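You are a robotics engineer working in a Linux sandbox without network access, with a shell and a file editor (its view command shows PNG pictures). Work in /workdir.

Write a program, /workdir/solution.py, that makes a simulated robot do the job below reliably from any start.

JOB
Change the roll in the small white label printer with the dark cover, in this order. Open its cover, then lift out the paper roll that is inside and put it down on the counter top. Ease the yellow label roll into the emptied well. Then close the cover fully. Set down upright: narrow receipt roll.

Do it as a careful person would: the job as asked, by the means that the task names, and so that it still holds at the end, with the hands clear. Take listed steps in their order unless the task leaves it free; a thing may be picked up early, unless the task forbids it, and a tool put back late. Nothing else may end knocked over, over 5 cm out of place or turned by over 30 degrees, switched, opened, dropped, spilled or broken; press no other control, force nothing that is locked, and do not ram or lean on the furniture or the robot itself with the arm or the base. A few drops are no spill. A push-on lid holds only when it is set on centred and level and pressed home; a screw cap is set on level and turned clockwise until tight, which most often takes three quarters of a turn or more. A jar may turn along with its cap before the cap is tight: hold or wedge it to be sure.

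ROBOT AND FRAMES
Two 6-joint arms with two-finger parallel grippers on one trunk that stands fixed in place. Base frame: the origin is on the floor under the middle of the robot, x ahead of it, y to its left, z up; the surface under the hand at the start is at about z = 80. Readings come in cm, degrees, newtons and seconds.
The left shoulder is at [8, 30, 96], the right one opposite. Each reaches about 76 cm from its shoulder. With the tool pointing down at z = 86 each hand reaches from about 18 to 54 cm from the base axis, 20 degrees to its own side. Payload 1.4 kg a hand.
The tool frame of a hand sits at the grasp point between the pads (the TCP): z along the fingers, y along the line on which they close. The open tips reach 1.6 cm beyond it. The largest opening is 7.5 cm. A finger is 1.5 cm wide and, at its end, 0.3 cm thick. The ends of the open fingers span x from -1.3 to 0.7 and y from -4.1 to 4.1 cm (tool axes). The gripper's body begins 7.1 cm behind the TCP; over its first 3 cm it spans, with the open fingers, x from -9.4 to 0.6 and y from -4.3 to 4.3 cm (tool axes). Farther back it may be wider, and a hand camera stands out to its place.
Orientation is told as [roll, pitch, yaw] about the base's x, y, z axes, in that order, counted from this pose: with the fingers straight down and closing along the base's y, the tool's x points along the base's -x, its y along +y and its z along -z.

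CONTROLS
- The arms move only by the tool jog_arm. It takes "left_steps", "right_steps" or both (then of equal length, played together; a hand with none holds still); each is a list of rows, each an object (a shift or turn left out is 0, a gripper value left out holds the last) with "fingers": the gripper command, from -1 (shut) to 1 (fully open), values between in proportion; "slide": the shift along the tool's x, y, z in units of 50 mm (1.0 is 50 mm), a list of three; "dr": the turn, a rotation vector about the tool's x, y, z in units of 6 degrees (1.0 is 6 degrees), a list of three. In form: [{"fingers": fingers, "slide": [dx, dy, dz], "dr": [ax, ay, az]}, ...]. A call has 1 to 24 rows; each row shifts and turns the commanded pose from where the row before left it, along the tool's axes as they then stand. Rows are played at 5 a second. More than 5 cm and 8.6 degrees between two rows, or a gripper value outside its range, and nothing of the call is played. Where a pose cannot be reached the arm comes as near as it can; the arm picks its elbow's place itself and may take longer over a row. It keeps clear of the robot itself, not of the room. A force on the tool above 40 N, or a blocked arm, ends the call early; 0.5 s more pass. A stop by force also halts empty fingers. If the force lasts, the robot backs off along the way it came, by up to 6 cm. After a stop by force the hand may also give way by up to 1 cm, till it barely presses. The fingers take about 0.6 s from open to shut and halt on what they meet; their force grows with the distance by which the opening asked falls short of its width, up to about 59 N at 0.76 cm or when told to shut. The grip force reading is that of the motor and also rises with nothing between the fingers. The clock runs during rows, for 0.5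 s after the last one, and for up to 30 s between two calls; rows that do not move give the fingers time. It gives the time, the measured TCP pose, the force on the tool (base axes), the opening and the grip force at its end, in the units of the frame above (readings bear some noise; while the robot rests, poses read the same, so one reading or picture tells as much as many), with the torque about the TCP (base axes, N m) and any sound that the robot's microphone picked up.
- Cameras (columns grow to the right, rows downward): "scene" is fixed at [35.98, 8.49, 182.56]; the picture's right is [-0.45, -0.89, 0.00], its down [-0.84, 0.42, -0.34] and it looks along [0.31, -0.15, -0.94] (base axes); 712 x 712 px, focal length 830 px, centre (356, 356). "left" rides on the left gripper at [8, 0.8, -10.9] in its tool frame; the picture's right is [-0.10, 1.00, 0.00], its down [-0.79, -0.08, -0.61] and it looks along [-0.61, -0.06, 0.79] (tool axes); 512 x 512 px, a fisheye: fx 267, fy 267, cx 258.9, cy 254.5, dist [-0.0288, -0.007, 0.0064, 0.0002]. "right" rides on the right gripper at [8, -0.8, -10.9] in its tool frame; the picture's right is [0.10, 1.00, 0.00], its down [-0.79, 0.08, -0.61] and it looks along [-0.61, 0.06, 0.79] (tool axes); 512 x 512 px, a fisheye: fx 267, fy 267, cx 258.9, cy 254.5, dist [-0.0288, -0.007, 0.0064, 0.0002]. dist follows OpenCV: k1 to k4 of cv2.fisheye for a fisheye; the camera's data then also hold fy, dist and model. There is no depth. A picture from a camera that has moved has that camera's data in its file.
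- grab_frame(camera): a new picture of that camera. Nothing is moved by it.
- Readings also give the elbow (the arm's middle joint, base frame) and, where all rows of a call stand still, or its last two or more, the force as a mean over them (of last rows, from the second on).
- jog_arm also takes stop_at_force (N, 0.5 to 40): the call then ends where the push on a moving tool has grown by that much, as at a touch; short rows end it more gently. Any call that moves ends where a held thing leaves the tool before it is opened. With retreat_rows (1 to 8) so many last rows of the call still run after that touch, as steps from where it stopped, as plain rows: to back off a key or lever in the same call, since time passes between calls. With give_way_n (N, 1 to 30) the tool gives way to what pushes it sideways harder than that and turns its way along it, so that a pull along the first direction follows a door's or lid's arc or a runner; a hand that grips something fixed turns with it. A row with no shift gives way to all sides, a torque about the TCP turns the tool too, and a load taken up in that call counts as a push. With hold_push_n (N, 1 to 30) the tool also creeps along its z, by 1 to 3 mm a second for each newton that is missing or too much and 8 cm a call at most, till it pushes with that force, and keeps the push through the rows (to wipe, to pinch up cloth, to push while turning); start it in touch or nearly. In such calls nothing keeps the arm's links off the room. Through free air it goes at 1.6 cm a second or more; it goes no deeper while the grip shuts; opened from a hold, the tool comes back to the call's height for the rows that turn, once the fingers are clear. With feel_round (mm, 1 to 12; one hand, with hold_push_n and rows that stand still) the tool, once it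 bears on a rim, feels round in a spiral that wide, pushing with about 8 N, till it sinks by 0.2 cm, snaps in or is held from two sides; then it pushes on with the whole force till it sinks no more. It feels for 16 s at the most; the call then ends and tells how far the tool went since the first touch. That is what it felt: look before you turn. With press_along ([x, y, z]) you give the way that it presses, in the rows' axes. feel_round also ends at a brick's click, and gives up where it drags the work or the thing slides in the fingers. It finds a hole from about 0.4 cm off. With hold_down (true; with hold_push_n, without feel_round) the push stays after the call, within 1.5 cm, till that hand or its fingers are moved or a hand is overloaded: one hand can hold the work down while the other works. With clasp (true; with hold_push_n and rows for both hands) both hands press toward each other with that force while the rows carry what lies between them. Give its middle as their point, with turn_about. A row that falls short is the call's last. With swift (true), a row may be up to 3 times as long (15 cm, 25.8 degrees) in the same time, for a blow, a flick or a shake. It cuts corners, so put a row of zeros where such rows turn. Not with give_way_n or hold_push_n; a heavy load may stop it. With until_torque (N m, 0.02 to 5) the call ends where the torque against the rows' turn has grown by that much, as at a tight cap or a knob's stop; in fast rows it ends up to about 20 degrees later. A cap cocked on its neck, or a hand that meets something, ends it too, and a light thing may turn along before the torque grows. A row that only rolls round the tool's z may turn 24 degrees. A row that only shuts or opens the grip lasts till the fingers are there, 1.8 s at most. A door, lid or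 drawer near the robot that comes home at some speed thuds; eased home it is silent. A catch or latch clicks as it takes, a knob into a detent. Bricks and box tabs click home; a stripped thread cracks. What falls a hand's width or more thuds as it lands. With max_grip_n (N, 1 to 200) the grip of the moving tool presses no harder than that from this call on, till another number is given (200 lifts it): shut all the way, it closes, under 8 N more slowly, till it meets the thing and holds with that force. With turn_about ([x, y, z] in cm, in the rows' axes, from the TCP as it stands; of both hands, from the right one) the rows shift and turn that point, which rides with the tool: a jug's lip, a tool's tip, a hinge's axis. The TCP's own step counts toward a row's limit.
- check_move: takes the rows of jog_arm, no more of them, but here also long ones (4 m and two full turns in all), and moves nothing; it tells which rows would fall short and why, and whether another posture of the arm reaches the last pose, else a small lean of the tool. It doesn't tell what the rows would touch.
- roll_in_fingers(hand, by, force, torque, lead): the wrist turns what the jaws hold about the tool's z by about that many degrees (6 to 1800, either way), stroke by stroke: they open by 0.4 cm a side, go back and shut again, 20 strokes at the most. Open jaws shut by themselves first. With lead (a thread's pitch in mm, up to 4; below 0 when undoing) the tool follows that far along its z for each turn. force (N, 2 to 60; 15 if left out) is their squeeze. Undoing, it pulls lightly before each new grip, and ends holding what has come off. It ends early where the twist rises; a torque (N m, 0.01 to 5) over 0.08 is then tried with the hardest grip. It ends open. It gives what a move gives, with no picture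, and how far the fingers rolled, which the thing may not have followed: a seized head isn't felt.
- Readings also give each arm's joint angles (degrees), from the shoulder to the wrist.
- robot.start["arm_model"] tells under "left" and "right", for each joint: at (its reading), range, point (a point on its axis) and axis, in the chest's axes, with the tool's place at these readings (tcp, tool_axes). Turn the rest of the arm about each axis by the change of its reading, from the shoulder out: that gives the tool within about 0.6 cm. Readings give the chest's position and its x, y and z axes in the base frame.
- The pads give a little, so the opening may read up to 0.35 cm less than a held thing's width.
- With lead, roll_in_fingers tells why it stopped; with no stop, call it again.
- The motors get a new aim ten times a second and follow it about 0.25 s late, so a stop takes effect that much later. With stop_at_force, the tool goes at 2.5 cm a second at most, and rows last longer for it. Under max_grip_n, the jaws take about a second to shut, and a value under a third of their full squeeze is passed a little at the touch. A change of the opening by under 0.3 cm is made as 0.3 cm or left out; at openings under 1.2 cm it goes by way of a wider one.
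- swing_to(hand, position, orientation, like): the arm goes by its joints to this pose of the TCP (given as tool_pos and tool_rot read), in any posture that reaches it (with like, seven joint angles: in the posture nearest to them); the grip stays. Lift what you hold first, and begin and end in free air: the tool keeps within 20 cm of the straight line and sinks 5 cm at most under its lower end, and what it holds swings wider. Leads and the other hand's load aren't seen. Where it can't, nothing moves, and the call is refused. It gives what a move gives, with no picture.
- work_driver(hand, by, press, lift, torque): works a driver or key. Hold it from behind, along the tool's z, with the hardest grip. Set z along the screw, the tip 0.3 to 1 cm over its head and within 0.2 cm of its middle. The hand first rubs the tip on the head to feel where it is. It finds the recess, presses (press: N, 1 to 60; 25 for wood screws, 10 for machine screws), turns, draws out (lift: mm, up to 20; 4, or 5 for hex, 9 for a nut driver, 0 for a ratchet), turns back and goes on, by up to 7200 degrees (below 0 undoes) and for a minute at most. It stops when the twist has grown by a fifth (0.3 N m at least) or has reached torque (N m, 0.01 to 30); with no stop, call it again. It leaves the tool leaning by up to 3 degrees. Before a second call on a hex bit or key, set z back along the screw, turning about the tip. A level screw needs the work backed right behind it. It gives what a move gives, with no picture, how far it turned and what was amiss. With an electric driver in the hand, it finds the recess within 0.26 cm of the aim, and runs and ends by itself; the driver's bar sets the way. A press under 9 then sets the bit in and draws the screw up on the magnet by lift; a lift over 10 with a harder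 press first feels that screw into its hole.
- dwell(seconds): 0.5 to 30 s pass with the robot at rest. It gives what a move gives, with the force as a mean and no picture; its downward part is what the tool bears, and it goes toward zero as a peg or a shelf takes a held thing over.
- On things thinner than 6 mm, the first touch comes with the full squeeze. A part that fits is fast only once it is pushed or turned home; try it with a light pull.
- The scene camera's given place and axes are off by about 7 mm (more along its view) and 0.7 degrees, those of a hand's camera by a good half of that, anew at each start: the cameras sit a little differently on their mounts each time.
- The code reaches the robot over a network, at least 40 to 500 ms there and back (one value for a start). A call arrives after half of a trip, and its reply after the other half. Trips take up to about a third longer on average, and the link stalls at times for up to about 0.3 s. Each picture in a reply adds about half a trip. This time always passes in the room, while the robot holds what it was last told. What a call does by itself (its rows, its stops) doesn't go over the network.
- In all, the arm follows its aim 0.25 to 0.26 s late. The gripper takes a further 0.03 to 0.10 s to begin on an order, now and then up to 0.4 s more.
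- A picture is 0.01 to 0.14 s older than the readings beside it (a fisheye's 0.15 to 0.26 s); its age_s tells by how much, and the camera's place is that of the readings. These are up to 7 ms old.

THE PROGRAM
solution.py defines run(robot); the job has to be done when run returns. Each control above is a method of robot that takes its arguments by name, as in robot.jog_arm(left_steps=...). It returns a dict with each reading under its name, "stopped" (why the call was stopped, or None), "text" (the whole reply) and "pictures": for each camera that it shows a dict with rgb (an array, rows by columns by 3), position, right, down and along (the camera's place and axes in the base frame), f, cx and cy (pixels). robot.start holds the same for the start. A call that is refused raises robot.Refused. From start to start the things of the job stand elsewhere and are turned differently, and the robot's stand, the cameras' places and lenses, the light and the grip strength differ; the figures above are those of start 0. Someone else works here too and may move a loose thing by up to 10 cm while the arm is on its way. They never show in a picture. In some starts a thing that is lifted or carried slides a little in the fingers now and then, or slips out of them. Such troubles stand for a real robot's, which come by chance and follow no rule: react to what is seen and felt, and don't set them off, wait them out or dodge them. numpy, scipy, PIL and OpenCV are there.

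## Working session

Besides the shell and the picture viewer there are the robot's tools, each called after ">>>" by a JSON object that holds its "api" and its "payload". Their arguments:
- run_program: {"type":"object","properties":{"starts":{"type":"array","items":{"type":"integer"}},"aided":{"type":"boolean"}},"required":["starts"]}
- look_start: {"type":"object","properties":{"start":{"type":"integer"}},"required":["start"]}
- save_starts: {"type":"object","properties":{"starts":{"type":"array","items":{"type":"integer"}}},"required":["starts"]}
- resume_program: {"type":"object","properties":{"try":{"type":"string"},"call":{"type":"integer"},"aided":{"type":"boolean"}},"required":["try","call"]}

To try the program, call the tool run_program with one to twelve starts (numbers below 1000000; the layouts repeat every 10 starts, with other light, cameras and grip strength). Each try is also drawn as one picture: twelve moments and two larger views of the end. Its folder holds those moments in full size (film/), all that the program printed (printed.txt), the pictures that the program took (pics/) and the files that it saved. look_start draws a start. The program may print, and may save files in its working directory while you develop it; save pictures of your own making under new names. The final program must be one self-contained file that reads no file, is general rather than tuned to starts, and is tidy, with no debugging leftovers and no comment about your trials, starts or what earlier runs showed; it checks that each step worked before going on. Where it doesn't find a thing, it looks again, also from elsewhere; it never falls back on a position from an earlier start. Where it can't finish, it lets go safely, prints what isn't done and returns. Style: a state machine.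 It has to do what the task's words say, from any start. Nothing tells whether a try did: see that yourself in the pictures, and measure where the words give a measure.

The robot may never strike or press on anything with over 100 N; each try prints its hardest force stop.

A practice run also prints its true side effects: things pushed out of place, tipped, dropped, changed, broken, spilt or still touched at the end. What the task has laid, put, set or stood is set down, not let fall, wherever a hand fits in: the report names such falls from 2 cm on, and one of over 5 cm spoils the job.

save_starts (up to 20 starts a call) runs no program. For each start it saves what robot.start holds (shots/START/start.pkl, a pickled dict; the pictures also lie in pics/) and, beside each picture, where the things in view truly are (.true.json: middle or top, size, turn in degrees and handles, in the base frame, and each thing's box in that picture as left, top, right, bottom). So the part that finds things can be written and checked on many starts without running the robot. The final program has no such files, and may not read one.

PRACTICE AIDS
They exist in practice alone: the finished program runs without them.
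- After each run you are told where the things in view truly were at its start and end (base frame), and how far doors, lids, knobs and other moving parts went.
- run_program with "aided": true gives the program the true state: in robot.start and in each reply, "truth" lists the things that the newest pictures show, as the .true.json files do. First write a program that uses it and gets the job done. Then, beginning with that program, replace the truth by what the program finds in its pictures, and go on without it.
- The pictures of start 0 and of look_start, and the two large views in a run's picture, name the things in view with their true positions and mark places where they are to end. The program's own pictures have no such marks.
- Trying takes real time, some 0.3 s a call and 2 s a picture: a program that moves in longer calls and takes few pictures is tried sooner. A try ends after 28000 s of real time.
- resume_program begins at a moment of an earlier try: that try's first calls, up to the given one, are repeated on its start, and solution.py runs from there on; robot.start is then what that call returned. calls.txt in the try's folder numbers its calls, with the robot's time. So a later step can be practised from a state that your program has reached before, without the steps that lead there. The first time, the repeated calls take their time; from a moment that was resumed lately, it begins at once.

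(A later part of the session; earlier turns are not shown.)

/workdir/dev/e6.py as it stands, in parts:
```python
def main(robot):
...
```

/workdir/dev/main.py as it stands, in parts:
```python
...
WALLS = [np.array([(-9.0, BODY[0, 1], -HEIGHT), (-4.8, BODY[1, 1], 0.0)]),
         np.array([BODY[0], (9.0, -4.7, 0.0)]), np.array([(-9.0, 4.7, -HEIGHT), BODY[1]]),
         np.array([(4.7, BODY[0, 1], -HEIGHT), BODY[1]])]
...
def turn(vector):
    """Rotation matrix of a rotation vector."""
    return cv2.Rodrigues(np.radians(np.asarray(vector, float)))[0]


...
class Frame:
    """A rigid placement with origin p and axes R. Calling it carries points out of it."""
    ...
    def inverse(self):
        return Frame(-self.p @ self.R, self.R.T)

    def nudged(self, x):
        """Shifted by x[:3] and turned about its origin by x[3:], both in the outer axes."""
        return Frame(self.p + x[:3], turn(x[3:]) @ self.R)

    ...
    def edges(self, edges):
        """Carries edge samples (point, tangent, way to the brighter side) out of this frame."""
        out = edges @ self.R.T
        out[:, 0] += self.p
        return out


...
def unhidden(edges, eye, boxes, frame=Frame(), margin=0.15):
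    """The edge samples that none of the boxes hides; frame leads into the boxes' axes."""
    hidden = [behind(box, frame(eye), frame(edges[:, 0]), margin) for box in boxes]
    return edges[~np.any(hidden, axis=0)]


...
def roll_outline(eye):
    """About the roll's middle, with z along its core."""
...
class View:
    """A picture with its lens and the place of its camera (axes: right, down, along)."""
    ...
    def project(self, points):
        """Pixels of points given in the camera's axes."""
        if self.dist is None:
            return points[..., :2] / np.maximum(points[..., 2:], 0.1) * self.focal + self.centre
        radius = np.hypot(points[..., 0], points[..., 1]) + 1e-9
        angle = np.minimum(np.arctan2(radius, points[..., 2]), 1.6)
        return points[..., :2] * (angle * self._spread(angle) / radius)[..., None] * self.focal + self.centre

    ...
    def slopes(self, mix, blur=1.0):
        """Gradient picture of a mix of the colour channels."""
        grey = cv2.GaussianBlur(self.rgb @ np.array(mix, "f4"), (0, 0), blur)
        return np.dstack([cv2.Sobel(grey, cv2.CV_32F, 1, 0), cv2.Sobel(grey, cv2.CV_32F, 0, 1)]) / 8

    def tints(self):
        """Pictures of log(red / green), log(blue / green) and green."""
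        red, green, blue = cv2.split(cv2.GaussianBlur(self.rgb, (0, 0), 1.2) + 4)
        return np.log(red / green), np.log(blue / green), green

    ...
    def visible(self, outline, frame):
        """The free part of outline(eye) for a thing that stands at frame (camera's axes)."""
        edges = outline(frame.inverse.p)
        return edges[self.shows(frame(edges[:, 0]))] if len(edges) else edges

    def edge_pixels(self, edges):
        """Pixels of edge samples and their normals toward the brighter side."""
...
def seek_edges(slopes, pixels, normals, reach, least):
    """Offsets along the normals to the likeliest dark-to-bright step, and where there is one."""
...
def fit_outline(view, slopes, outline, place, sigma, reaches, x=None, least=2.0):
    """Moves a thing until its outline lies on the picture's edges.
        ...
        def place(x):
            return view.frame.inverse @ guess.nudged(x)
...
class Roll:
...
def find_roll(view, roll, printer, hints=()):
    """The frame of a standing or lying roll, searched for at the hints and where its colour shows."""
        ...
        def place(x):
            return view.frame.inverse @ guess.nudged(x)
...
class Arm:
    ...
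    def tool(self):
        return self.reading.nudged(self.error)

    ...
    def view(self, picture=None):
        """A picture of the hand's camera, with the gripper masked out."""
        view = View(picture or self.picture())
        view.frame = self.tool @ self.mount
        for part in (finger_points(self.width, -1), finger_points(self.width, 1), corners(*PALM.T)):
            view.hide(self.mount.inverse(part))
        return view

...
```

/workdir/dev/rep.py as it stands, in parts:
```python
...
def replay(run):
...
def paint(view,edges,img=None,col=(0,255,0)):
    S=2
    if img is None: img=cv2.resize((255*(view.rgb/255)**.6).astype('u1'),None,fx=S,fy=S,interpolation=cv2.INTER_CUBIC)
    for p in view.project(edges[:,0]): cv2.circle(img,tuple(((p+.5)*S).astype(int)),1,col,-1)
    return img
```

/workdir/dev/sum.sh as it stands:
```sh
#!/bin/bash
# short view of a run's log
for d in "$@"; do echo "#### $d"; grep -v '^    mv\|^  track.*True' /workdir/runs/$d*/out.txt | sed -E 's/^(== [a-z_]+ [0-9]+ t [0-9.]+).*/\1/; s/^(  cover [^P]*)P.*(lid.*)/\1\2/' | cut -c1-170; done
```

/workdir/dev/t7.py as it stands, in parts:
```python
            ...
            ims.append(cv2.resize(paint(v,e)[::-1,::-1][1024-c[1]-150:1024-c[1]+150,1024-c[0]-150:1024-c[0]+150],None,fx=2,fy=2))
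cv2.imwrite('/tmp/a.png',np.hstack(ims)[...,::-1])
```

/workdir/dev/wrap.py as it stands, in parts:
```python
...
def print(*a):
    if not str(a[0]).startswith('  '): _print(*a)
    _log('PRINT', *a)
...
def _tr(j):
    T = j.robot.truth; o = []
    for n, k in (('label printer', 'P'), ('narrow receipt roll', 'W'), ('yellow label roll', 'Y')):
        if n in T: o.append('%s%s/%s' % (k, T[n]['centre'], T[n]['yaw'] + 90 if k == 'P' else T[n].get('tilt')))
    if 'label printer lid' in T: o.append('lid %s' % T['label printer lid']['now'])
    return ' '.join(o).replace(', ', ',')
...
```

```bash
cd /workdir && dev/sum.sh 015
```

```text
#### 015
== survey 0 t 0
  cover 0.0 0.53/30 lid -0.0
== pry_cover 5 t 8.2
  cover 11.7 0.60/34 lid 11.3
== swing_cover 16 t 25.7
  cover 83.5 0.64/42 lid 83.8
== take_roll 30 t 53.0
  spot 32 old roll hand True 0.65/26 [0.2 0.0 -2.8] up true [0.0 -0.0 -2.8] tilt 0
  spot 34 old roll hand True 0.62/26 [-0.1 0.0 -2.7] up true [0.0 -0.0 -2.8] tilt 0
== stand_roll 40 t 71.7
  spot 42 yellow roll scene False 0.28/17 true [-28.6 -7.6 -8.8] tilt 0
PRINT    check every row is in reach ['stopped', 'text', 'every row is in reach', 'truth', 'pictures']
  seat 45 [1.2 -0.0 0.1] 51 -> [1.0 -0.1 0.0] 38 0.73/19 [-20.0 9.5 -5.4] true [-19.9 8.9 -5.7] tilt 2
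PRINT    check every row is in reach ['stopped', 'text', 'every row is in reach', 'truth', 'pictures']
  spot 52 old roll hand False 0.59/13 true [-19.5 10.4 -8.8] tilt 0
PRINT stand_roll: the old roll does not stand where it was put
== recover 52 t 90.3
== survey 53 t 93.1
  cover 83.7 0.71/47 lid 83.8
== take_roll 58 t 100.1
  spot 60 old roll hand True 0.70/21 [-30.2 74.8 -8.5] LYING 1 true [-19.5 10.4 -8.8] tilt 0
PRINT take_roll: there is no room for the hand at the old roll
== recover 60 t 104.0
== survey 61 t 106.8
  cover 83.8 0.74/49 lid 83.8
== take_roll 66 t 113.5
PRINT take_roll: a place is out of reach
== recover 66 t 113.5
== survey 67 t 116.0
  cover 83.7 0.67/44 lid 83.8
== take_roll 72 t 122.2
PRINT take_roll: a place is out of reach
== recover 72 t 122.2
== survey 73 t 124.8
  cover 83.7 0.70/46 lid 83.8
== take_roll 78 t 131.0
PRINT take_roll: a place is out of reach
== recover 78 t 131.0
== survey 79 t 133.6
  cover 83.8 0.67/44 lid 83.8
== take_roll 84 t 139.8
PRINT take_roll: a place is out of reach
== recover 84 t 139.8
== survey 85 t 142.4
  cover 83.6 0.65/43 lid 83.8
== take_roll 90 t 148.7
PRINT take_roll: a place is out of reach
== recover 90 t 148.7
== survey 91 t 151.3
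  cover 83.7 0.68/45 lid 83.8
== take_roll 96 t 157.5
PRINT take_roll: a place is out of reach
== recover 96 t 157.5
== survey 97 t 159.9
  cover 83.8 0.71/47 lid 83.8
== give_up 102 t 166.1
PRINT Not done: stand the old roll on the counter; put the yellow roll into the well; close the cover
END P[67.0,-20.0,85.5]/0.0 W[47.5,-5.2,82.2]/0 Y[38.4,-23.1,82.2]/0 lid 83.8 cpu 12 calls 103
```

```bash
cd /workdir/dev && cat > t9.py <<'E'
from rep import *
ims=[];ims2=[]
for i,j,pic,T,ok in replay('015'):
    if i in (32,34,45,52,60):
        v=j.arm.view();n='narrow receipt roll'
        f=v.frame.inverse@Frame(np.array(T[n]['centre'])+j.printer.p-(67,-15.55,91))
        c=(v.project(f.p[None])[0]*2).astype(int)
        def crop(im): return im[max(0,c[1]-190):c[1]+190,c[0]-190:c[0]+190][::-1,::-1]
        ims.append(crop(paint(v,f.edges(v.visible(roll_outline,f)))))
        g=cv2.GaussianBlur(v.rgb@np.array(j.old.mix,'f4'),(0,0),1.2)
        g=np.clip(g*3+40,0,255).astype('u1');m=j.old.patches(*v.tints())
        ims2.append(crop(cv2.resize(np.dstack([g,g,np.where(m,255,g)]),None,fx=2,fy=2)))
cv2.imwrite('/tmp/a.png',np.vstack([np.hstack(ims),np.hstack(ims2)])[...,::-1])
E
python t9.py
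```

```text
(no output)
```

View /tmp/a.png

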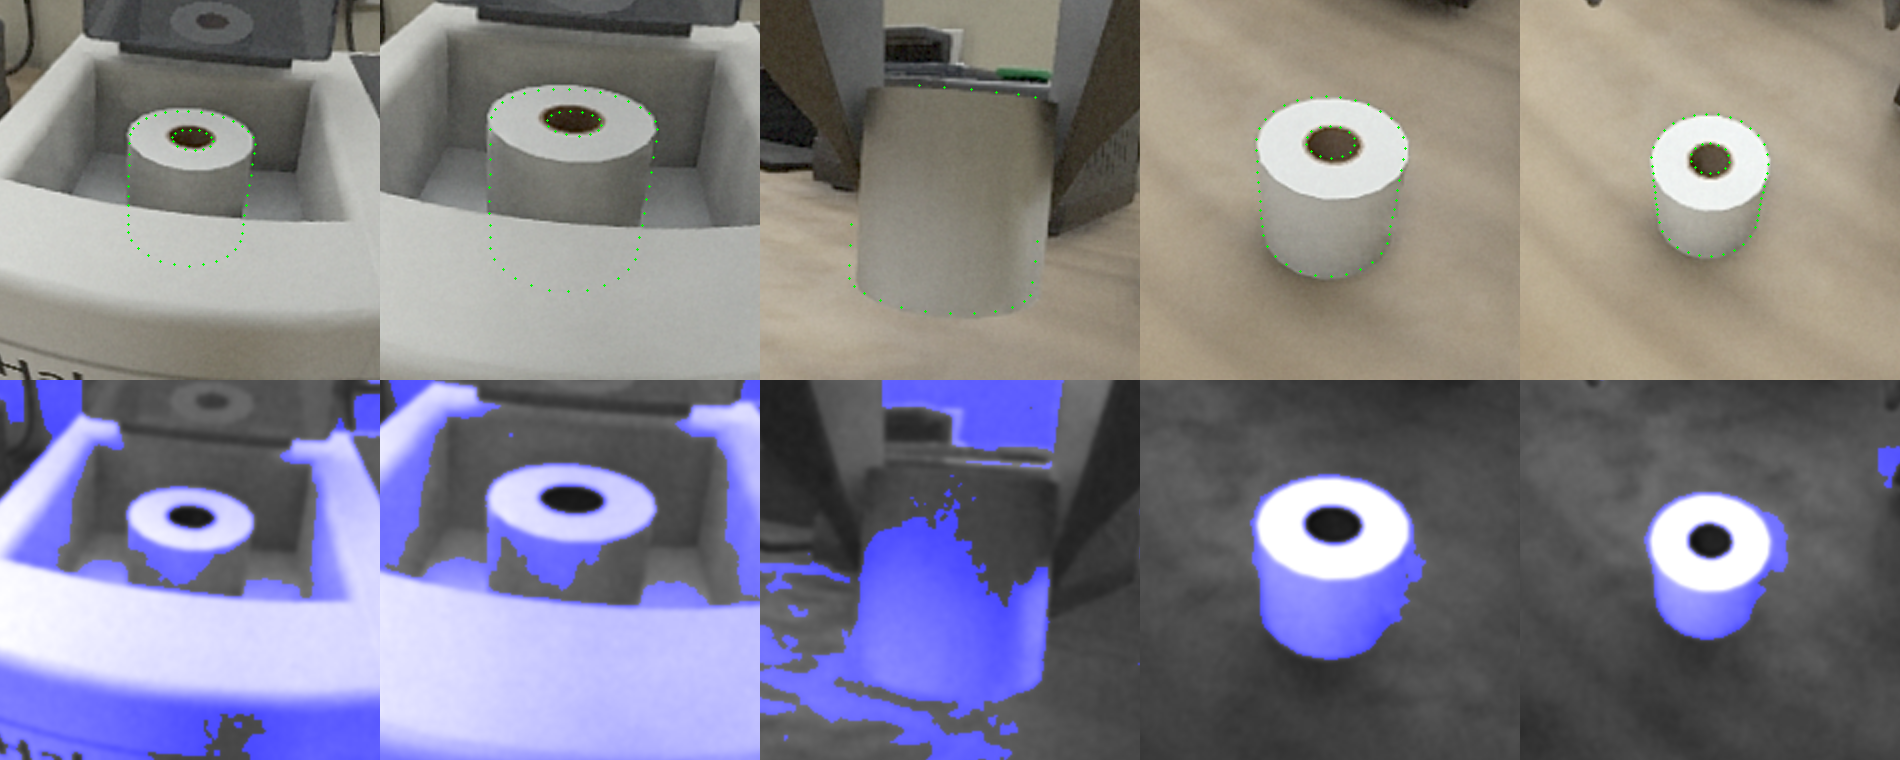

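```bash
cd /workdir/dev && cat > t10.py <<'E'
from rep import *
L=[];f0=main.fit_outline;b0=main.best_shift;B=[]
def ff(v,s,o,place,*a,**k): r=f0(v,s,o,place,*a,**k);f=v.frame@place(r[0]);L.append((J.printer.inverse(f.p).round(1),round(abs(f.R[2,2]),1),round(r[1],2),r[2]));return r
for i,j,pic,T,ok in replay('015'):
    J=j
    if i in (32,34,52,60):
        v=j.arm.view();n='narrow receipt roll';p=np.array(T[n]['centre'])+j.printer.p-(67,-15.55,91)
        main.fit_outline=ff;L.clear();find_roll(v,j.old,j.printer,[p]);main.fit_outline=f0
        print(i,*L,sep='\n  ')
        for cr in (.72,.76,.8,.84):
            main.CORE_RADIUS=cr;g=Frame(p)
            o=lambda eye:unhidden(roll_outline(eye),eye,WALLS,j.printer.inverse@g)
            x,sh,c=fit_outline(v,v.slopes(j.old.mix,1.2),o,lambda x:v.frame.inverse@g.nudged(x),(1, 1, 0.4, 1, 1, 10), (6, 4, 3, 2, 2), least=0.8)
            f=v.frame.inverse@g.nudged(x);e=v.visible(o,f);off,fo=seek_edges(v.slopes(j.old.mix,1.2),*v.edge_pixels(f.edges(e)),4,.8)
            print(cr,x,round(sh,2),c,'rim',off[:16].mean().round(2),'core',off[16:30].mean().round(2),fo[30:].astype(int))
        main.CORE_RADIUS=.72
E
python t10.py
```

```text
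32
  (array([-0.1,  0.6, -2.7]), np.float64(0.0), np.float64(0.56), np.int64(5))
  (array([ 0.1, -0.7, -2.7]), np.float64(0.0), np.float64(0.44), np.int64(4))
  (array([ 0.8,  0.7, -2.6]), np.float64(0.0), np.float64(0.44), np.int64(4))
  (array([ 0.3,  0.7, -2.7]), np.float64(0.0), np.float64(0.33), np.int64(3))
  (array([ 0.2,  0. , -2.8]), np.float64(1.0), np.float64(0.63), np.int64(26))
0.72 [ 0.17  0.09  0.04 -0.03  0.01  0.  ] 0.68 28 rim -0.03 core 0.71 [1 1 1 1 1 0 0 0 0 0 1]
0.76 [ 0.12  0.08  0.06 -0.04 -0.17 -0.  ] 0.8 33 rim -0.02 core 0.44 [1 1 1 1 1 0 0 0 0 0 1]
0.8 [ 0.09  0.08  0.07 -0.04 -0.22 -0.  ] 0.83 34 rim -0.01 core 0.19 [1 1 1 1 1 0 0 0 0 0 1]
0.84 [ 0.13  0.08  0.05  0.07 -0.11 -0.  ] 0.83 34 rim -0.04 core -0.02 [1 1 1 1 1 0 0 0 0 0 1]
34
  (array([-0. ,  0. , -2.7]), np.float64(1.0), np.float64(0.65), np.int64(26))
  (array([ 7.3, -1.1, -2.6]), np.float64(0.0), np.float64(0.47), np.int64(7))
  (array([ 1.5,  0.1, -2.6]), np.float64(0.0), np.float64(0.38), np.int64(8))
  (array([ 1.8, -0.1, -2.7]), np.float64(0.0), np.float64(0.36), np.int64(8))
  (array([ 2. , -0.2, -2.7]), np.float64(0.0), np.float64(0.32), np.int64(7))
0.72 [-0.06  0.08  0.14  0.04 -0.39 -0.01] 0.65 26 rim 0.0 core 0.84 [1 1 1 1 1 0 0 0 1 1]
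0.76 [-0.07  0.08  0.14  0.02 -0.44 -0.01] 0.78 31 rim 0.01 core 0.53 [1 1 1 1 1 0 0 0 1 1]
0.8 [-0.04  0.08  0.13  0.   -0.26 -0.01] 0.85 34 rim 0.02 core 0.3 [1 1 1 1 1 0 0 0 1 1]
0.84 [-0.    0.08  0.12  0.13 -0.05 -0.01] 0.88 35 rim -0.02 core 0.07 [1 1 1 1 1 0 0 0 1 1]
52
  (array([-19.4,  10.4,  -8.8]), np.float64(1.0), np.float64(0.58), np.int64(35))
  (array([-19.4,  10.4,  -8.8]), np.float64(1.0), np.float64(0.58), np.int64(35))
  (array([-30.3,  72.9,  -8.3]), np.float64(0.0), np.float64(0.55), np.int64(12))
  (array([-29.6,  73.2,  -8.1]), np.float64(0.0), np.float64(0.52), np.int64(12))
  (array([-29.8,  73.2,  -8.1]), np.float64(0.0), np.float64(0.39), np.int64(16))
0.72 [-0.06 -0.13  0.03 -0.07  0.04  0.01] 0.58 35 rim 0.31 core 0.01 [1 1 1 1 1 1 1 1 1 1 1 1 1 1 1 1 1 1 1 1 1 0 1 0 0 1 0 0 1 1]
0.76 [-0.06 -0.13  0.03 -0.08  0.05  0.01] 0.63 38 rim 0.31 core 0.02 [1 1 1 1 1 1 1 1 1 1 1 1 1 1 1 1 1 1 1 1 1 0 1 0 0 1 0 0 1 1]
0.8 [-0.06 -0.13  0.03 -0.08  0.05  0.01] 0.8 48 rim 0.32 core 0.03 [1 1 1 1 1 1 1 1 1 1 1 1 1 1 1 1 1 1 1 1 1 0 1 0 0 1 0 0 1 1]
0.84 [-0.07 -0.15  0.04  0.1  -0.25 -0.01] 0.78 47 rim 0.39 core 0.03 [1 1 1 1 1 1 1 1 1 1 1 1 1 1 1 1 1 1 1 1 1 0 1 0 0 1 0 0 1 1]
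60
  (array([-19.5,  10.5,  -8.8]), np.float64(1.0), np.float64(0.57), np.int64(34))
  (array([-19.5,  10.5,  -8.8]), np.float64(1.0), np.float64(0.57), np.int64(34))
  (array([-30.2,  74.6,  -8.5]), np.float64(0.0), np.float64(0.69), np.int64(20))
  (array([-30.6,  74.3,  -8.7]), np.float64(0.0), np.float64(0.49), np.int64(22))
  (array([-3.4, -3.6, -2.8]), np.float64(0.0), np.float64(0.23), np.int64(3))
0.72 [-0.1  -0.07  0.05  0.03  0.12 -0.  ] 0.57 34 rim 0.9 core -0.01 [1 1 1 1 1 1 1 1 1 1 1 1 1 1 1 1 1 1 1 1 1 0 1 0 0 0 0 1 1 1]
0.76 [-0.1  -0.08  0.05  0.02  0.13 -0.  ] 0.68 41 rim 0.9 core -0.0 [1 1 1 1 1 1 1 1 1 1 1 1 1 1 1 1 1 1 1 1 1 0 1 0 0 0 0 1 1 1]
0.8 [-0.11 -0.08  0.06  0.02  0.12 -0.  ] 0.8 48 rim 0.91 core 0.01 [1 1 1 1 1 1 1 1 1 1 1 1 1 1 1 1 1 1 1 1 1 0 1 0 0 0 0 1 1 1]
0.84 [-0.12 -0.09  0.07  0.14 -0.07 -0.01] 0.8 48 rim 0.95 core -0.01 [1 1 1 1 1 1 1 1 1 1 1 1 1 1 1 1 1 1 1 1 1 0 1 0 0 0 0 1 1 1]
```

```bash
cd /workdir/dev && cat > t11.py <<'E'
from rep import *
ims=[]
for run,ids in (('013',(43,63,67)),('015',(45,))):
  for i,j,pic,T,ok in replay(run):
    if i in ids:
        old=i<50;roll=j.old if old else j.new;main.CORE_RADIUS=.83 if old else .72
        v=View(pic);m=j.arm.mount;n='narrow receipt roll' if old else 'yellow label roll'
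        seat=j.arm.tool.inverse@Frame(np.array(T[n]['centre'])+j.printer.p-(67,-15.55,91));seat.p[1]=0
        print(run,i,seat.p,T[n].get('tilt'))
        for sw in (-20,-10,0,10,20):
            g=Frame(seat.p,turn(Y*sw)@seat.R)
            x,sh,c=fit_outline(v,v.slopes(roll.mix,1.2),roll_outline,lambda x:m.inverse@g.nudged(x),(.6,.15,.6,2,8,2),(10,7,5,3,2,2),least=.8)
            print('  ',sw,x[:3],round(sw+x[4],1),round(sh,2),c)
            if sw==0:
                f=m.inverse@g.nudged(x);ims.append(paint(v,f.edges(v.visible(roll_outline,f)))[::-1,::-1][420:740,350:650])
cv2.imwrite('/tmp/a.png',cv2.resize(np.hstack(ims),None,fx=1.6,fy=1.6)[...,::-1])
E
python t11.py
```

```text
013 43 [0.64 0.   0.51] 1
   -20 [ 0.13 -0.12 -0.48] -9.1 0.52 31
   -10 [ 0.01 -0.02  0.15] -0.1 0.85 39
   0 [ 0.02 -0.02  0.15] 0.6 0.8 37
   10 [ 0.02 -0.01  0.13] 0.9 0.8 37
   20 [-0.   -0.01 -0.  ] 21.2 0.36 15
013 63 [1.14 0.   0.53] 1
   -20 [-0.1   0.02 -0.04] -0.4 0.89 41
   -10 [-0.1   0.02 -0.04] -0.2 0.89 41
   0 [-0.1   0.02 -0.05] -0.0 0.89 41
   10 [-0.12  0.02 -0.03] 6.8 0.76 32
   20 [-0.06  0.02 -0.04] 8.2 0.74 31
013 67 [1.1  0.   0.48] 2
   -20 [-0.06  0.02  0.  ] -2.7 0.93 43
   -10 [-0.06  0.02 -0.  ] -2.5 0.93 43
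   0 [-0.06  0.02 -0.01] -2.3 0.93 43
   10 [-0.1   0.02  0.04] 4.4 0.76 32
   20 [-0.1   0.02  0.07] 5.2 0.79 33
015 45 [0.87 0.   0.33] 2
   -20 [ 0.05 -0.04 -0.13] -12.6 0.52 24
   -10 [ 0.08 -0.05 -0.2 ] -11.5 0.52 24
   0 [ 0.21 -0.13 -0.58] -1.3 0.38 16
   10 [-0.03 -0.03 -0.23] -8.5 0.54 25
   20 [ 0.1  -0.   -0.08] 20.5 0.26 12
```

View /tmp/a.png

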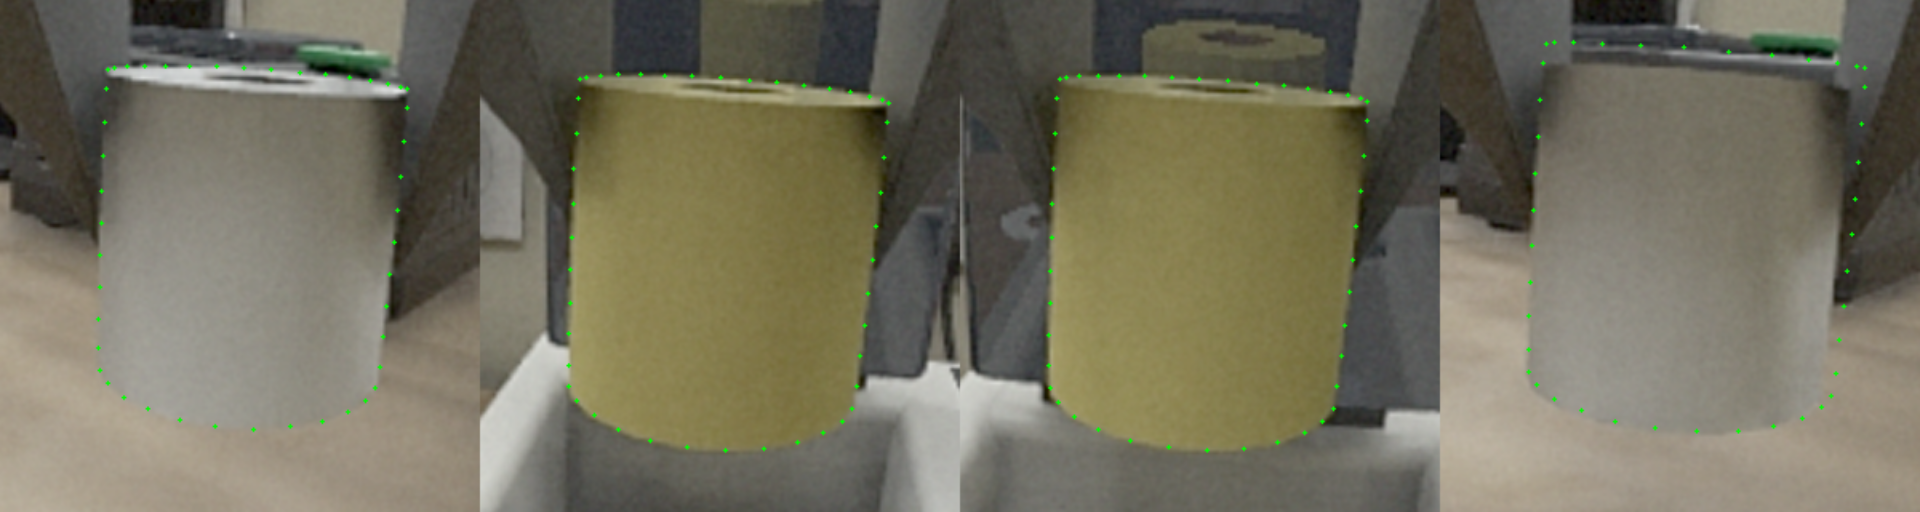

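```bash
cd /workdir && wc -l dev/main.py && sed -n 1,420p dev/main.py
```

```text
1220 dev/main.py
"""Changes the roll in the small white label printer with the dark cover.

One hand pries the cover open, stands the old roll on the counter, eases the yellow roll into the well,
draws the cover down and presses it home. Things are found by fitting their outlines to the pictures.
The printer also serves as the landmark that tells where the hand truly is.

Lengths are in cm, angles in degrees, forces in N.
"""
import collections
import itertools

import cv2
import numpy as np
from scipy.spatial.transform import Rotation

X, Y, Z = np.eye(3)
COUNTER_Z = 80.0

# The printer's shape. Origin: the middle of the well, level with the top; x to the back, y to the left.
HEIGHT, WELL_DEPTH, WELL_HALF = 11.0, 5.0, 4.4
BODY = np.array([(-9.0, -15.42, -HEIGHT), (9.0, 6.58, 0.0)])
PANEL = np.array([(-8.16, -14.6, 0.05), (8.03, -6.95, 0.05)])
DISPLAY = np.array([(-3.24, -13.75, 0.18), (-1.5, -7.92, 0.18)])
SLOT = np.array([(-9.0, -4.44, -7.61), (-9.0, 4.57, -7.1)])
BAND = np.array([(-9.0, -14.8, -9.95), (-9.0, 5.9, -8.5)])
KEY = np.array([(-7.25, -12.55, 0.0), (-5.15, -9.15, 1.0)])
SWITCH = np.array([(3.7, -13.45, 0.0), (7.3, -11.25, 0.9)])
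PLATE = np.array([(-5.46, -5.44, 0.29), (5.56, 5.44, 1.19)])
RISER = np.array([(-5.5, -3.47, 1.2), (-4.9, 3.47, 2.7)])
TAB = np.array([(-7.68, -3.47, 2.7), (-4.96, 3.47, 3.49)])
HINGE = np.array([5.6, 0.0, 0.7])
WALLS = [np.array([(-9.0, BODY[0, 1], -HEIGHT), (-4.8, BODY[1, 1], 0.0)]),
         np.array([BODY[0], (9.0, -4.7, 0.0)]), np.array([(-9.0, 4.7, -HEIGHT), BODY[1]]),
         np.array([(4.7, BODY[0, 1], -HEIGHT), BODY[1]])]
COVER_OPEN, COVER_STOP = 83.0, 88.0

ROLL_RADIUS, ROLL_LENGTH, CORE_RADIUS = 2.2, 4.5, 0.72

# The gripper, in the tool's axes. A rib is a finger's (far edge in x, thickness in y) at a given z.
TOOL_DOWN = np.diag([-1.0, 1.0, -1.0])
FULL_OPENING, FINGER_EDGE = 7.5, 0.7
FINGER_RIBS = ((-1.4, 0.3, 1.65), (-2.9, 0.8, -1.0), (-5.3, 2.3, -4.8), (-6.0, 2.6, -7.0))
PALM = np.array([(-9.5, -5.2, -12.0), (0.9, 5.2, -7.0)])
CARRIAGE = np.array([(-9.5, -4.3, -7.0), (-6.0, 4.3, -4.8)])
TCP = np.zeros(3)
TIP = np.array([0.0, 0.0, 1.55])
TIP_CORNER = np.array([FINGER_EDGE, 0.0, 1.55])
JOINT_STIFFNESS = np.array([80.0, 80.0, 80.0, 10.0, 10.0, 10.0])  # N m per radian
JOINT_SLACK = np.array([0.15, 0.55, 0.35, 0.65, 0.25, 0.2])  # by how much friction makes each joint trail
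ROLL_GRIP = 20.0

GREY = (0.3, 0.4, 0.3)


class Setback(Exception):
    """A step did not work out."""


# ---------------------------------------------------------------- geometry

def unit(v):
    return v / (np.linalg.norm(v, axis=-1, keepdims=True) + 1e-12)


def turn(vector):
    """Rotation matrix of a rotation vector."""
    return cv2.Rodrigues(np.radians(np.asarray(vector, float)))[0]


def turn_of(matrix):
    """Rotation vector of a rotation matrix."""
    return np.degrees(Rotation.from_matrix(matrix).as_rotvec())


def aim(tilt, yaw=0.0, spin=0.0):
    """Tool axes: tilt 0 points down and 90 ahead; spin rolls about the fingers."""
    return turn(Z * yaw) @ turn(-Y * tilt) @ TOOL_DOWN @ turn(Z * spin)


def tilt_of(frame):
    return np.degrees(np.arccos(-frame.R[2, 2]))


def heading(vector):
    return np.degrees(np.arctan2(vector[1], vector[0]))


class Frame:
    """A rigid placement with origin p and axes R. Calling it carries points out of it."""

    def __init__(self, p=(0, 0, 0), R=np.eye(3)):
        self.p, self.R = np.array(p, float), R

    def __call__(self, points):
        return np.asarray(points, float) @ self.R.T + self.p

    def __matmul__(self, other):
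        return Frame(self(other.p), self.R @ other.R)

    def __add__(self, shift):
        return Frame(self.p + shift, self.R)

    @property
    def inverse(self):
        return Frame(-self.p @ self.R, self.R.T)

    def nudged(self, x):
        """Shifted by x[:3] and turned about its origin by x[3:], both in the outer axes."""
        return Frame(self.p + x[:3], turn(x[3:]) @ self.R)

    def nudge_to(self, other):
        return np.r_[other.p - self.p, turn_of(other.R @ self.R.T)]

    def edges(self, edges):
        """Carries edge samples (point, tangent, way to the brighter side) out of this frame."""
        out = edges @ self.R.T
        out[:, 0] += self.p
        return out


def behind(box, eye, points, margin=0.0):
    """Which points a box, grown by margin, hides from eye."""
    way = points - eye + 1e-9
    a, b = (box[0] - margin - eye) / way, (box[1] + margin - eye) / way
    enter, leave = np.minimum(a, b).max(1), np.maximum(a, b).min(1)
    return (enter < leave) & (leave > 0) & (enter < 1)


def box_distance(box, points):
    """Distance of points from a box, negative inside it."""
    beyond = np.maximum(box[0] - points, points - box[1])
    return np.linalg.norm(np.maximum(beyond, 0), axis=-1) + np.minimum(beyond.max(-1), 0)


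def corners(*spans):
    return np.array(list(itertools.product(*spans)), float)


def finger_points(width, side):
    return np.array([(x, side * (width / 2 + y), z)
                     for far, thickness, z in FINGER_RIBS for x in (far, FINGER_EDGE) for y in (0, thickness)])


def cover_frame(angle):
    return Frame(HINGE, turn(Y * angle)) @ Frame(-HINGE)


# ---------------------------------------------------------------- outlines
# An outline is an array of edge samples: a point, the tangent there and the way to the brighter side.

def line(a, b, brighter, count):
    a, b = np.array(a, float), np.array(b, float)
    share = (np.arange(count)[:, None] + 0.5) / count
    return np.stack(np.broadcast_arrays(a + share * (b - a), unit(b - a), np.array(brighter, float)), 1)


def arc(radius, z, start, end, outward, upward, count):
    angles = start + (np.arange(count) + 0.5) / count * (end - start)
    radial = np.c_[np.cos(angles), np.sin(angles), np.zeros(count)]
    return np.stack([radius * radial + z * Z, np.cross(Z, radial), outward * radial + upward * Z], 1)


def rectangle(box, outward, counts):
    """Outline of a flat box; outward is 1 where its surroundings are brighter, else -1."""
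    low, high = box
    i, j = np.flatnonzero(high != low)
    out = []
    for along, across, count in ((i, j, counts[0]), (j, i, counts[1])):
        step, side = np.eye(3)[along] * (high - low), outward * np.eye(3)[across]
        if count:
            out += [line(low, low + step, -side, count), line(high - step, high, side, count)]
    return np.concatenate(out)


def silhouette(box, radius, eye, outward, spacing=1.0):
    """Outline of a box with rounded edges, as seen from eye."""
    inner = box + [[radius], [-radius]]
    facing = np.array([eye < box[0], eye > box[1]])
    out = [np.zeros((0, 3, 3))]
    for along, a, b in itertools.product(range(3), (0, 1), (0, 1)):
        i, j = (along + 1) % 3, (along + 2) % 3
        if facing[a, i] != facing[b, j]:
            ends = inner.copy()
            ends[:, i], ends[:, j] = inner[a, i], inner[b, j]
            normal = unit(np.cross(np.eye(3)[along], ends[0] - eye))
            normal *= np.sign(normal[i] * (a - 0.5) + normal[j] * (b - 0.5))
            count = int(np.ceil((box[1, along] - box[0, along]) / spacing))
            out.append(line(*(ends + radius * normal), outward * normal, count))
    return np.concatenate(out)


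def unhidden(edges, eye, boxes, frame=Frame(), margin=0.15):
    """The edge samples that none of the boxes hides; frame leads into the boxes' axes."""
    hidden = [behind(box, frame(eye), frame(edges[:, 0]), margin) for box in boxes]
    return edges[~np.any(hidden, axis=0)]


def body_outline(eye, cover):
    upper = silhouette(BODY + [(0.14, 0.14, 0), (-0.14, -0.14, 0)], 0.17, eye, -1)
    lower = silhouette(BODY, 0.17, eye, -1)
    out = [upper[(upper[:, 0, 2] > -4.8) & (upper[:, 0, 0] < 8)],
           lower[(np.abs(lower[:, 0, 2] + 6.8) < 1.6) & (lower[:, 0, 0] < 8)]]
    if eye[2] > 1:
        out += [rectangle(PANEL, 1, (16, 10)), rectangle(DISPLAY, -1, (3, 8))]
    if eye[0] < -10:
        out += [rectangle(BAND, 1, (18, 0)), rectangle(SLOT, 1, (10, 1))]
        if eye[2] > 1 and cover > 20:
            out.append(line((-5.04, -4, 0), (-5.04, 4, 0), -X, 9))
    edges = unhidden(np.concatenate(out), eye, (KEY, SWITCH))
    return unhidden(edges, eye, (PLATE, RISER, TAB), cover_frame(cover).inverse)


def cover_outline(eye, cover):
    """In the cover's own axes. The tab counts only where it does not stand before the dark plate."""
    plate = unhidden(silhouette(PLATE, 0.15, eye, 1, 0.9), eye, (RISER, TAB))
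    tab = unhidden(silhouette(TAB, 0.3, eye, 1, 0.65), eye, (RISER, PLATE))
    beyond = eye + 3 * (tab[:, 0] - eye)
    tab = tab[~(behind(PLATE, eye, beyond, 0.15) | behind(RISER, eye, beyond, 0.15))]
    return unhidden(np.concatenate([plate, tab]), eye, (BODY,), cover_frame(cover), -0.05)


def printer_outline(eye, cover):
    frame = cover_frame(cover)
    return np.concatenate([body_outline(eye, cover), frame.edges(cover_outline(frame.inverse(eye), cover))])


def roll_outline(eye):
    """About the roll's middle, with z along its core."""
    facing = np.arctan2(eye[1], eye[0])
    half = np.arccos(min(1.0, ROLL_RADIUS / max(np.hypot(eye[0], eye[1]), 1e-6)))
    out = []
    for side in (-1, 1):
        z = side * ROLL_LENGTH / 2
        if side * eye[2] > ROLL_LENGTH / 2:
            out.append(arc(ROLL_RADIUS, z, facing + half, facing + 2 * np.pi - half, -1, 0, 16))
            if side * (eye[2] - z) > 0.2 * np.linalg.norm(eye):
                out.append(arc(CORE_RADIUS, z, 0, 2 * np.pi, 1, 0, 14))
        elif half > 0.3:
            out.append(arc(ROLL_RADIUS, z, facing - half, facing + half, 0, -side, 12))
        if half > 0.3:
            radial = turn(Z * np.degrees(facing + side * half)) @ X
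            out.append(line(ROLL_RADIUS * radial - z * Z, ROLL_RADIUS * radial + z * Z, -radial, 9))
    return np.concatenate(out)


def finger_outline(width):
    out = []
    for side in (-1, 1):
        def at(x, y, z):
            return np.array([x, side * (width / 2 + y), z])
        out += [line(at(0.7, 0.325, 1.3), at(0.7, 0.73, -1.0), side * Y, 10),
                line(at(0.7, 1.03, -1.8), at(0.79, 2.18, -4.8), side * Y, 14),
                line(at(-1.26, 0.09, 1.2), at(-2.8, 0.09, -1.0), -side * Y, 8),
                line(at(-2.8, 0.09, -1.0), at(-3.91, 0.09, -2.8), -side * Y, 8),
                line(at(0.7, 0.13, 1.55), at(0.7, 0.17, 1.55), (0.6, 0, 0.8), 3)]
    return np.concatenate(out)


# ---------------------------------------------------------------- pictures

def sample(image, pixels, method=cv2.INTER_LINEAR):
    """Values of an image at an array of pixels; zero outside it."""
    shape = pixels.shape[:-1]
    grid = pixels.reshape(-1, shape[-1], 2).astype("f4")
    return cv2.remap(image, grid, None, method).reshape(shape + image.shape[2:])


class View:
    """A picture with its lens and the place of its camera (axes: right, down, along)."""

    def __init__(self, picture):
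        self.rgb = picture["rgb"].astype("f4")
        u, _, vt = np.linalg.svd(np.array([picture[k] for k in ("right", "down", "along")], float).T)
        self.frame = Frame(picture["position"], u @ vt)
        self.focal = np.array([picture["f"], picture.get("fy", picture["f"])], float)
        self.centre = np.array([picture["cx"], picture["cy"]], float)
        self.dist = picture["dist"] if picture.get("model") == "fisheye" else None
        self.free = np.pad(np.ones(np.array(self.rgb.shape[:2]) - 4, np.uint8), 2)
        if self.dist is not None:
            rows, columns = np.indices(self.free.shape)
            self.free[np.hypot(columns - self.centre[0], rows - self.centre[1]) > 1.04 * self.focal[0]] = 0

    def _spread(self, angle):
        return 1 + sum(k * angle ** (2 * i + 2) for i, k in enumerate(self.dist))

    def project(self, points):
        """Pixels of points given in the camera's axes."""
        if self.dist is None:
            return points[..., :2] / np.maximum(points[..., 2:], 0.1) * self.focal + self.centre
        radius = np.hypot(points[..., 0], points[..., 1]) + 1e-9
        angle = np.minimum(np.arctan2(radius, points[..., 2]), 1.6)
        return points[..., :2] * (angle * self._spread(angle) / radius)[..., None] * self.focal + self.centre

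    def on_level(self, pixel, z):
        """Where the ray of a pixel comes down to the height z, or None."""
        flat = (np.asarray(pixel, float) - self.centre) / self.focal
        ray = np.r_[flat, 1.0]
        if self.dist is not None:
            angle = bent = np.linalg.norm(flat)
            for _ in range(8):
                angle = bent / self._spread(angle)
            ray = np.r_[unit(flat) * np.sin(angle), np.cos(angle)]
        ray = self.frame.R @ ray
        return self.frame.p + ray * (z - self.frame.p[2]) / ray[2] if ray[2] < -0.05 else None

    def shows(self, points):
        """Which points (camera's axes) lie in the free part of the picture."""
        return sample(self.free, self.project(points), cv2.INTER_NEAREST) > 0

    def hide(self, points):
        """Takes the hull of some points (camera's axes) out of the free part."""
        hull = cv2.convexHull(self.project(points).astype("i4"))
        cv2.fillConvexPoly(self.free, hull, 0)
        cv2.polylines(self.free, [hull], True, 0, 7)

    def slopes(self, mix, blur=1.0):
        """Gradient picture of a mix of the colour channels."""
        grey = cv2.GaussianBlur(self.rgb @ np.array(mix, "f4"), (0, 0), blur)
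        return np.dstack([cv2.Sobel(grey, cv2.CV_32F, 1, 0), cv2.Sobel(grey, cv2.CV_32F, 0, 1)]) / 8

    def tints(self):
        """Pictures of log(red / green), log(blue / green) and green."""
        red, green, blue = cv2.split(cv2.GaussianBlur(self.rgb, (0, 0), 1.2) + 4)
        return np.log(red / green), np.log(blue / green), green

    def blobs(self, mask, least):
        """Middle pixels of the patches of a mask, largest first."""
        count, _, stats, middles = cv2.connectedComponentsWithStats(mask.astype(np.uint8) & self.free)
        return [middles[i] for i in sorted(range(1, count), key=lambda i: -stats[i, 4]) if stats[i, 4] >= least]

    def visible(self, outline, frame):
        """The free part of outline(eye) for a thing that stands at frame (camera's axes)."""
        edges = outline(frame.inverse.p)
        return edges[self.shows(frame(edges[:, 0]))] if len(edges) else edges

    def edge_pixels(self, edges):
        """Pixels of edge samples and their normals toward the brighter side."""
        points = edges[:, 0]
        pixels = self.project(points)
        normals = unit(self.project(points + 0.01 * edges[:, 1]) - pixels)[:, ::-1] * [-1, 1]
        side = ((self.project(points + 0.01 * edges[:, 2]) - pixels) * normals).sum(1)
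        return pixels, normals * np.sign(side)[:, None]


def seek_edges(slopes, pixels, normals, reach, least):
    """Offsets along the normals to the likeliest dark-to-bright step, and where there is one."""
    steps = np.arange(-reach - 0.5, reach + 0.51, 0.5)
    tangents = (normals[:, ::-1] * [-1, 1])[:, None]
    track = pixels[:, None] + steps[:, None] * normals[:, None]
    values = sum(sample(slopes, track + k * tangents, cv2.INTER_CUBIC) for k in (-1, 0, 1)) / 3
    rise, askew = (values * normals[:, None]).sum(-1), np.abs((values * tangents).sum(-1))
    mid = rise[:, 1:-1]
    peak = (mid >= rise[:, :-2]) & (mid > rise[:, 2:]) & (mid > least) & (mid > 1.5 * askew[:, 1:-1])
    merit = np.where(peak, np.sqrt(np.abs(mid)) * np.exp(-0.5 * (steps[1:-1] / reach) ** 2), 0)
    rows, best = np.arange(len(pixels)), merit.argmax(1)
    before, at, after = (rise[rows, best + k] for k in range(3))
    found = merit[rows, best] > 0
    offsets = steps[best + 1] + 0.25 * (before - after) / np.minimum(before - 2 * at + after, -1e-6)
    return np.where(found, offsets, 0), found


def fit_outline(view, slopes, outline, place, sigma, reaches, x=None, least=2.0):
    """Moves a thing until its outline lies on the picture's edges.

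    place(x) is its frame in the camera's axes, with x expected within sigma of zero.
    Returns x, the share of the samples that lie on an edge, and their number."""
    sigma = np.array(sigma, float)
    x = np.zeros(len(sigma)) if x is None else np.array(x, float)
    for reach in reaches:
        edges = view.visible(outline, place(x))
        if len(edges) < 8:
            return x, 0.0, 0
        pixels, normals = view.edge_pixels(place(x).edges(edges))
        offsets, found = seek_edges(slopes, pixels, normals, reach, least)
        moves = np.array([view.project(place(x + d)(edges[:, 0])) - pixels for d in np.diag(sigma / 100)])
        jacobian = 100 * (moves * normals).sum(-1).T
        step = np.zeros(len(x))
        for scale in (1.0, 0.5, 0.3, 0.25, 0.25):
            weights = found / (1 + ((offsets - jacobian @ step) / (scale * reach)) ** 2) ** 2
            normal = jacobian.T @ (jacobian * weights[:, None]) + np.eye(len(x))
            step = np.linalg.solve(normal, jacobian.T @ (weights * offsets) - x / sigma)
        x += step * sigma
    on_edge = found & (np.abs(offsets - jacobian @ step) < 1.2)
    return x, on_edge.mean(), on_edge.sum()


def best_shift(view, slopes, outline, frame, spread, full=4.0):
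    """Swings a thing about the camera, by up to spread pixels, to where the edges best support it.

    Returns the support (0 to 1) and the swung frame."""
    edges = frame.edges(view.visible(outline, frame))
    if len(edges) < 12:
        return 0.0, frame
    steps = np.arange(-(spread // 3), spread // 3 + 1) * 3 / view.focal[0]
    sight = unit(edges[:, 0].mean(0))
    across = unit(np.cross(Y, sight))
    swings = Rotation.from_rotvec(corners(steps, steps) @ [across, np.cross(sight, across)]).as_matrix()
    pixels = view.project(edges[:, 0] @ swings.transpose(0, 2, 1))
    values = sample(slopes, pixels) * sample(view.free, pixels, cv2.INTER_NEAREST)[..., None]
    rise, size = (values * view.edge_pixels(edges)[1]).sum(-1), np.linalg.norm(values, axis=-1)
    support = (np.clip(rise / full, 0, 1) * (rise / (size + 1e-6)) ** 4).mean(1)
    return support.max(), Frame(R=swings[support.argmax()]) @ frame


def find_printer(view, cover):
    """The printer's frame, searched for round every green key and red switch in view, or None."""
    red, blue, green = view.tints()
    coarse, fine = view.slopes(GREY, 2.0), view.slopes(GREY)

    def outline(eye):
        return body_outline(eye, cover)

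    guesses = []
    for mask, part in (((red < -0.35) & (blue < -0.1) & (green > 50), KEY), (red > 0.6, SWITCH)):
        for pixel in view.blobs(mask, 15)[:6]:
            point = view.on_level(pixel, COUNTER_Z + HEIGHT + part[1, 2])
            if point is None or np.linalg.norm(point[:2]) > 110:
                continue
            for yaw in range(-48, 49, 6):
                guess = Frame(point, turn(Z * yaw)) @ Frame(-part.mean(0) - Z * part[1, 2] / 2)
```

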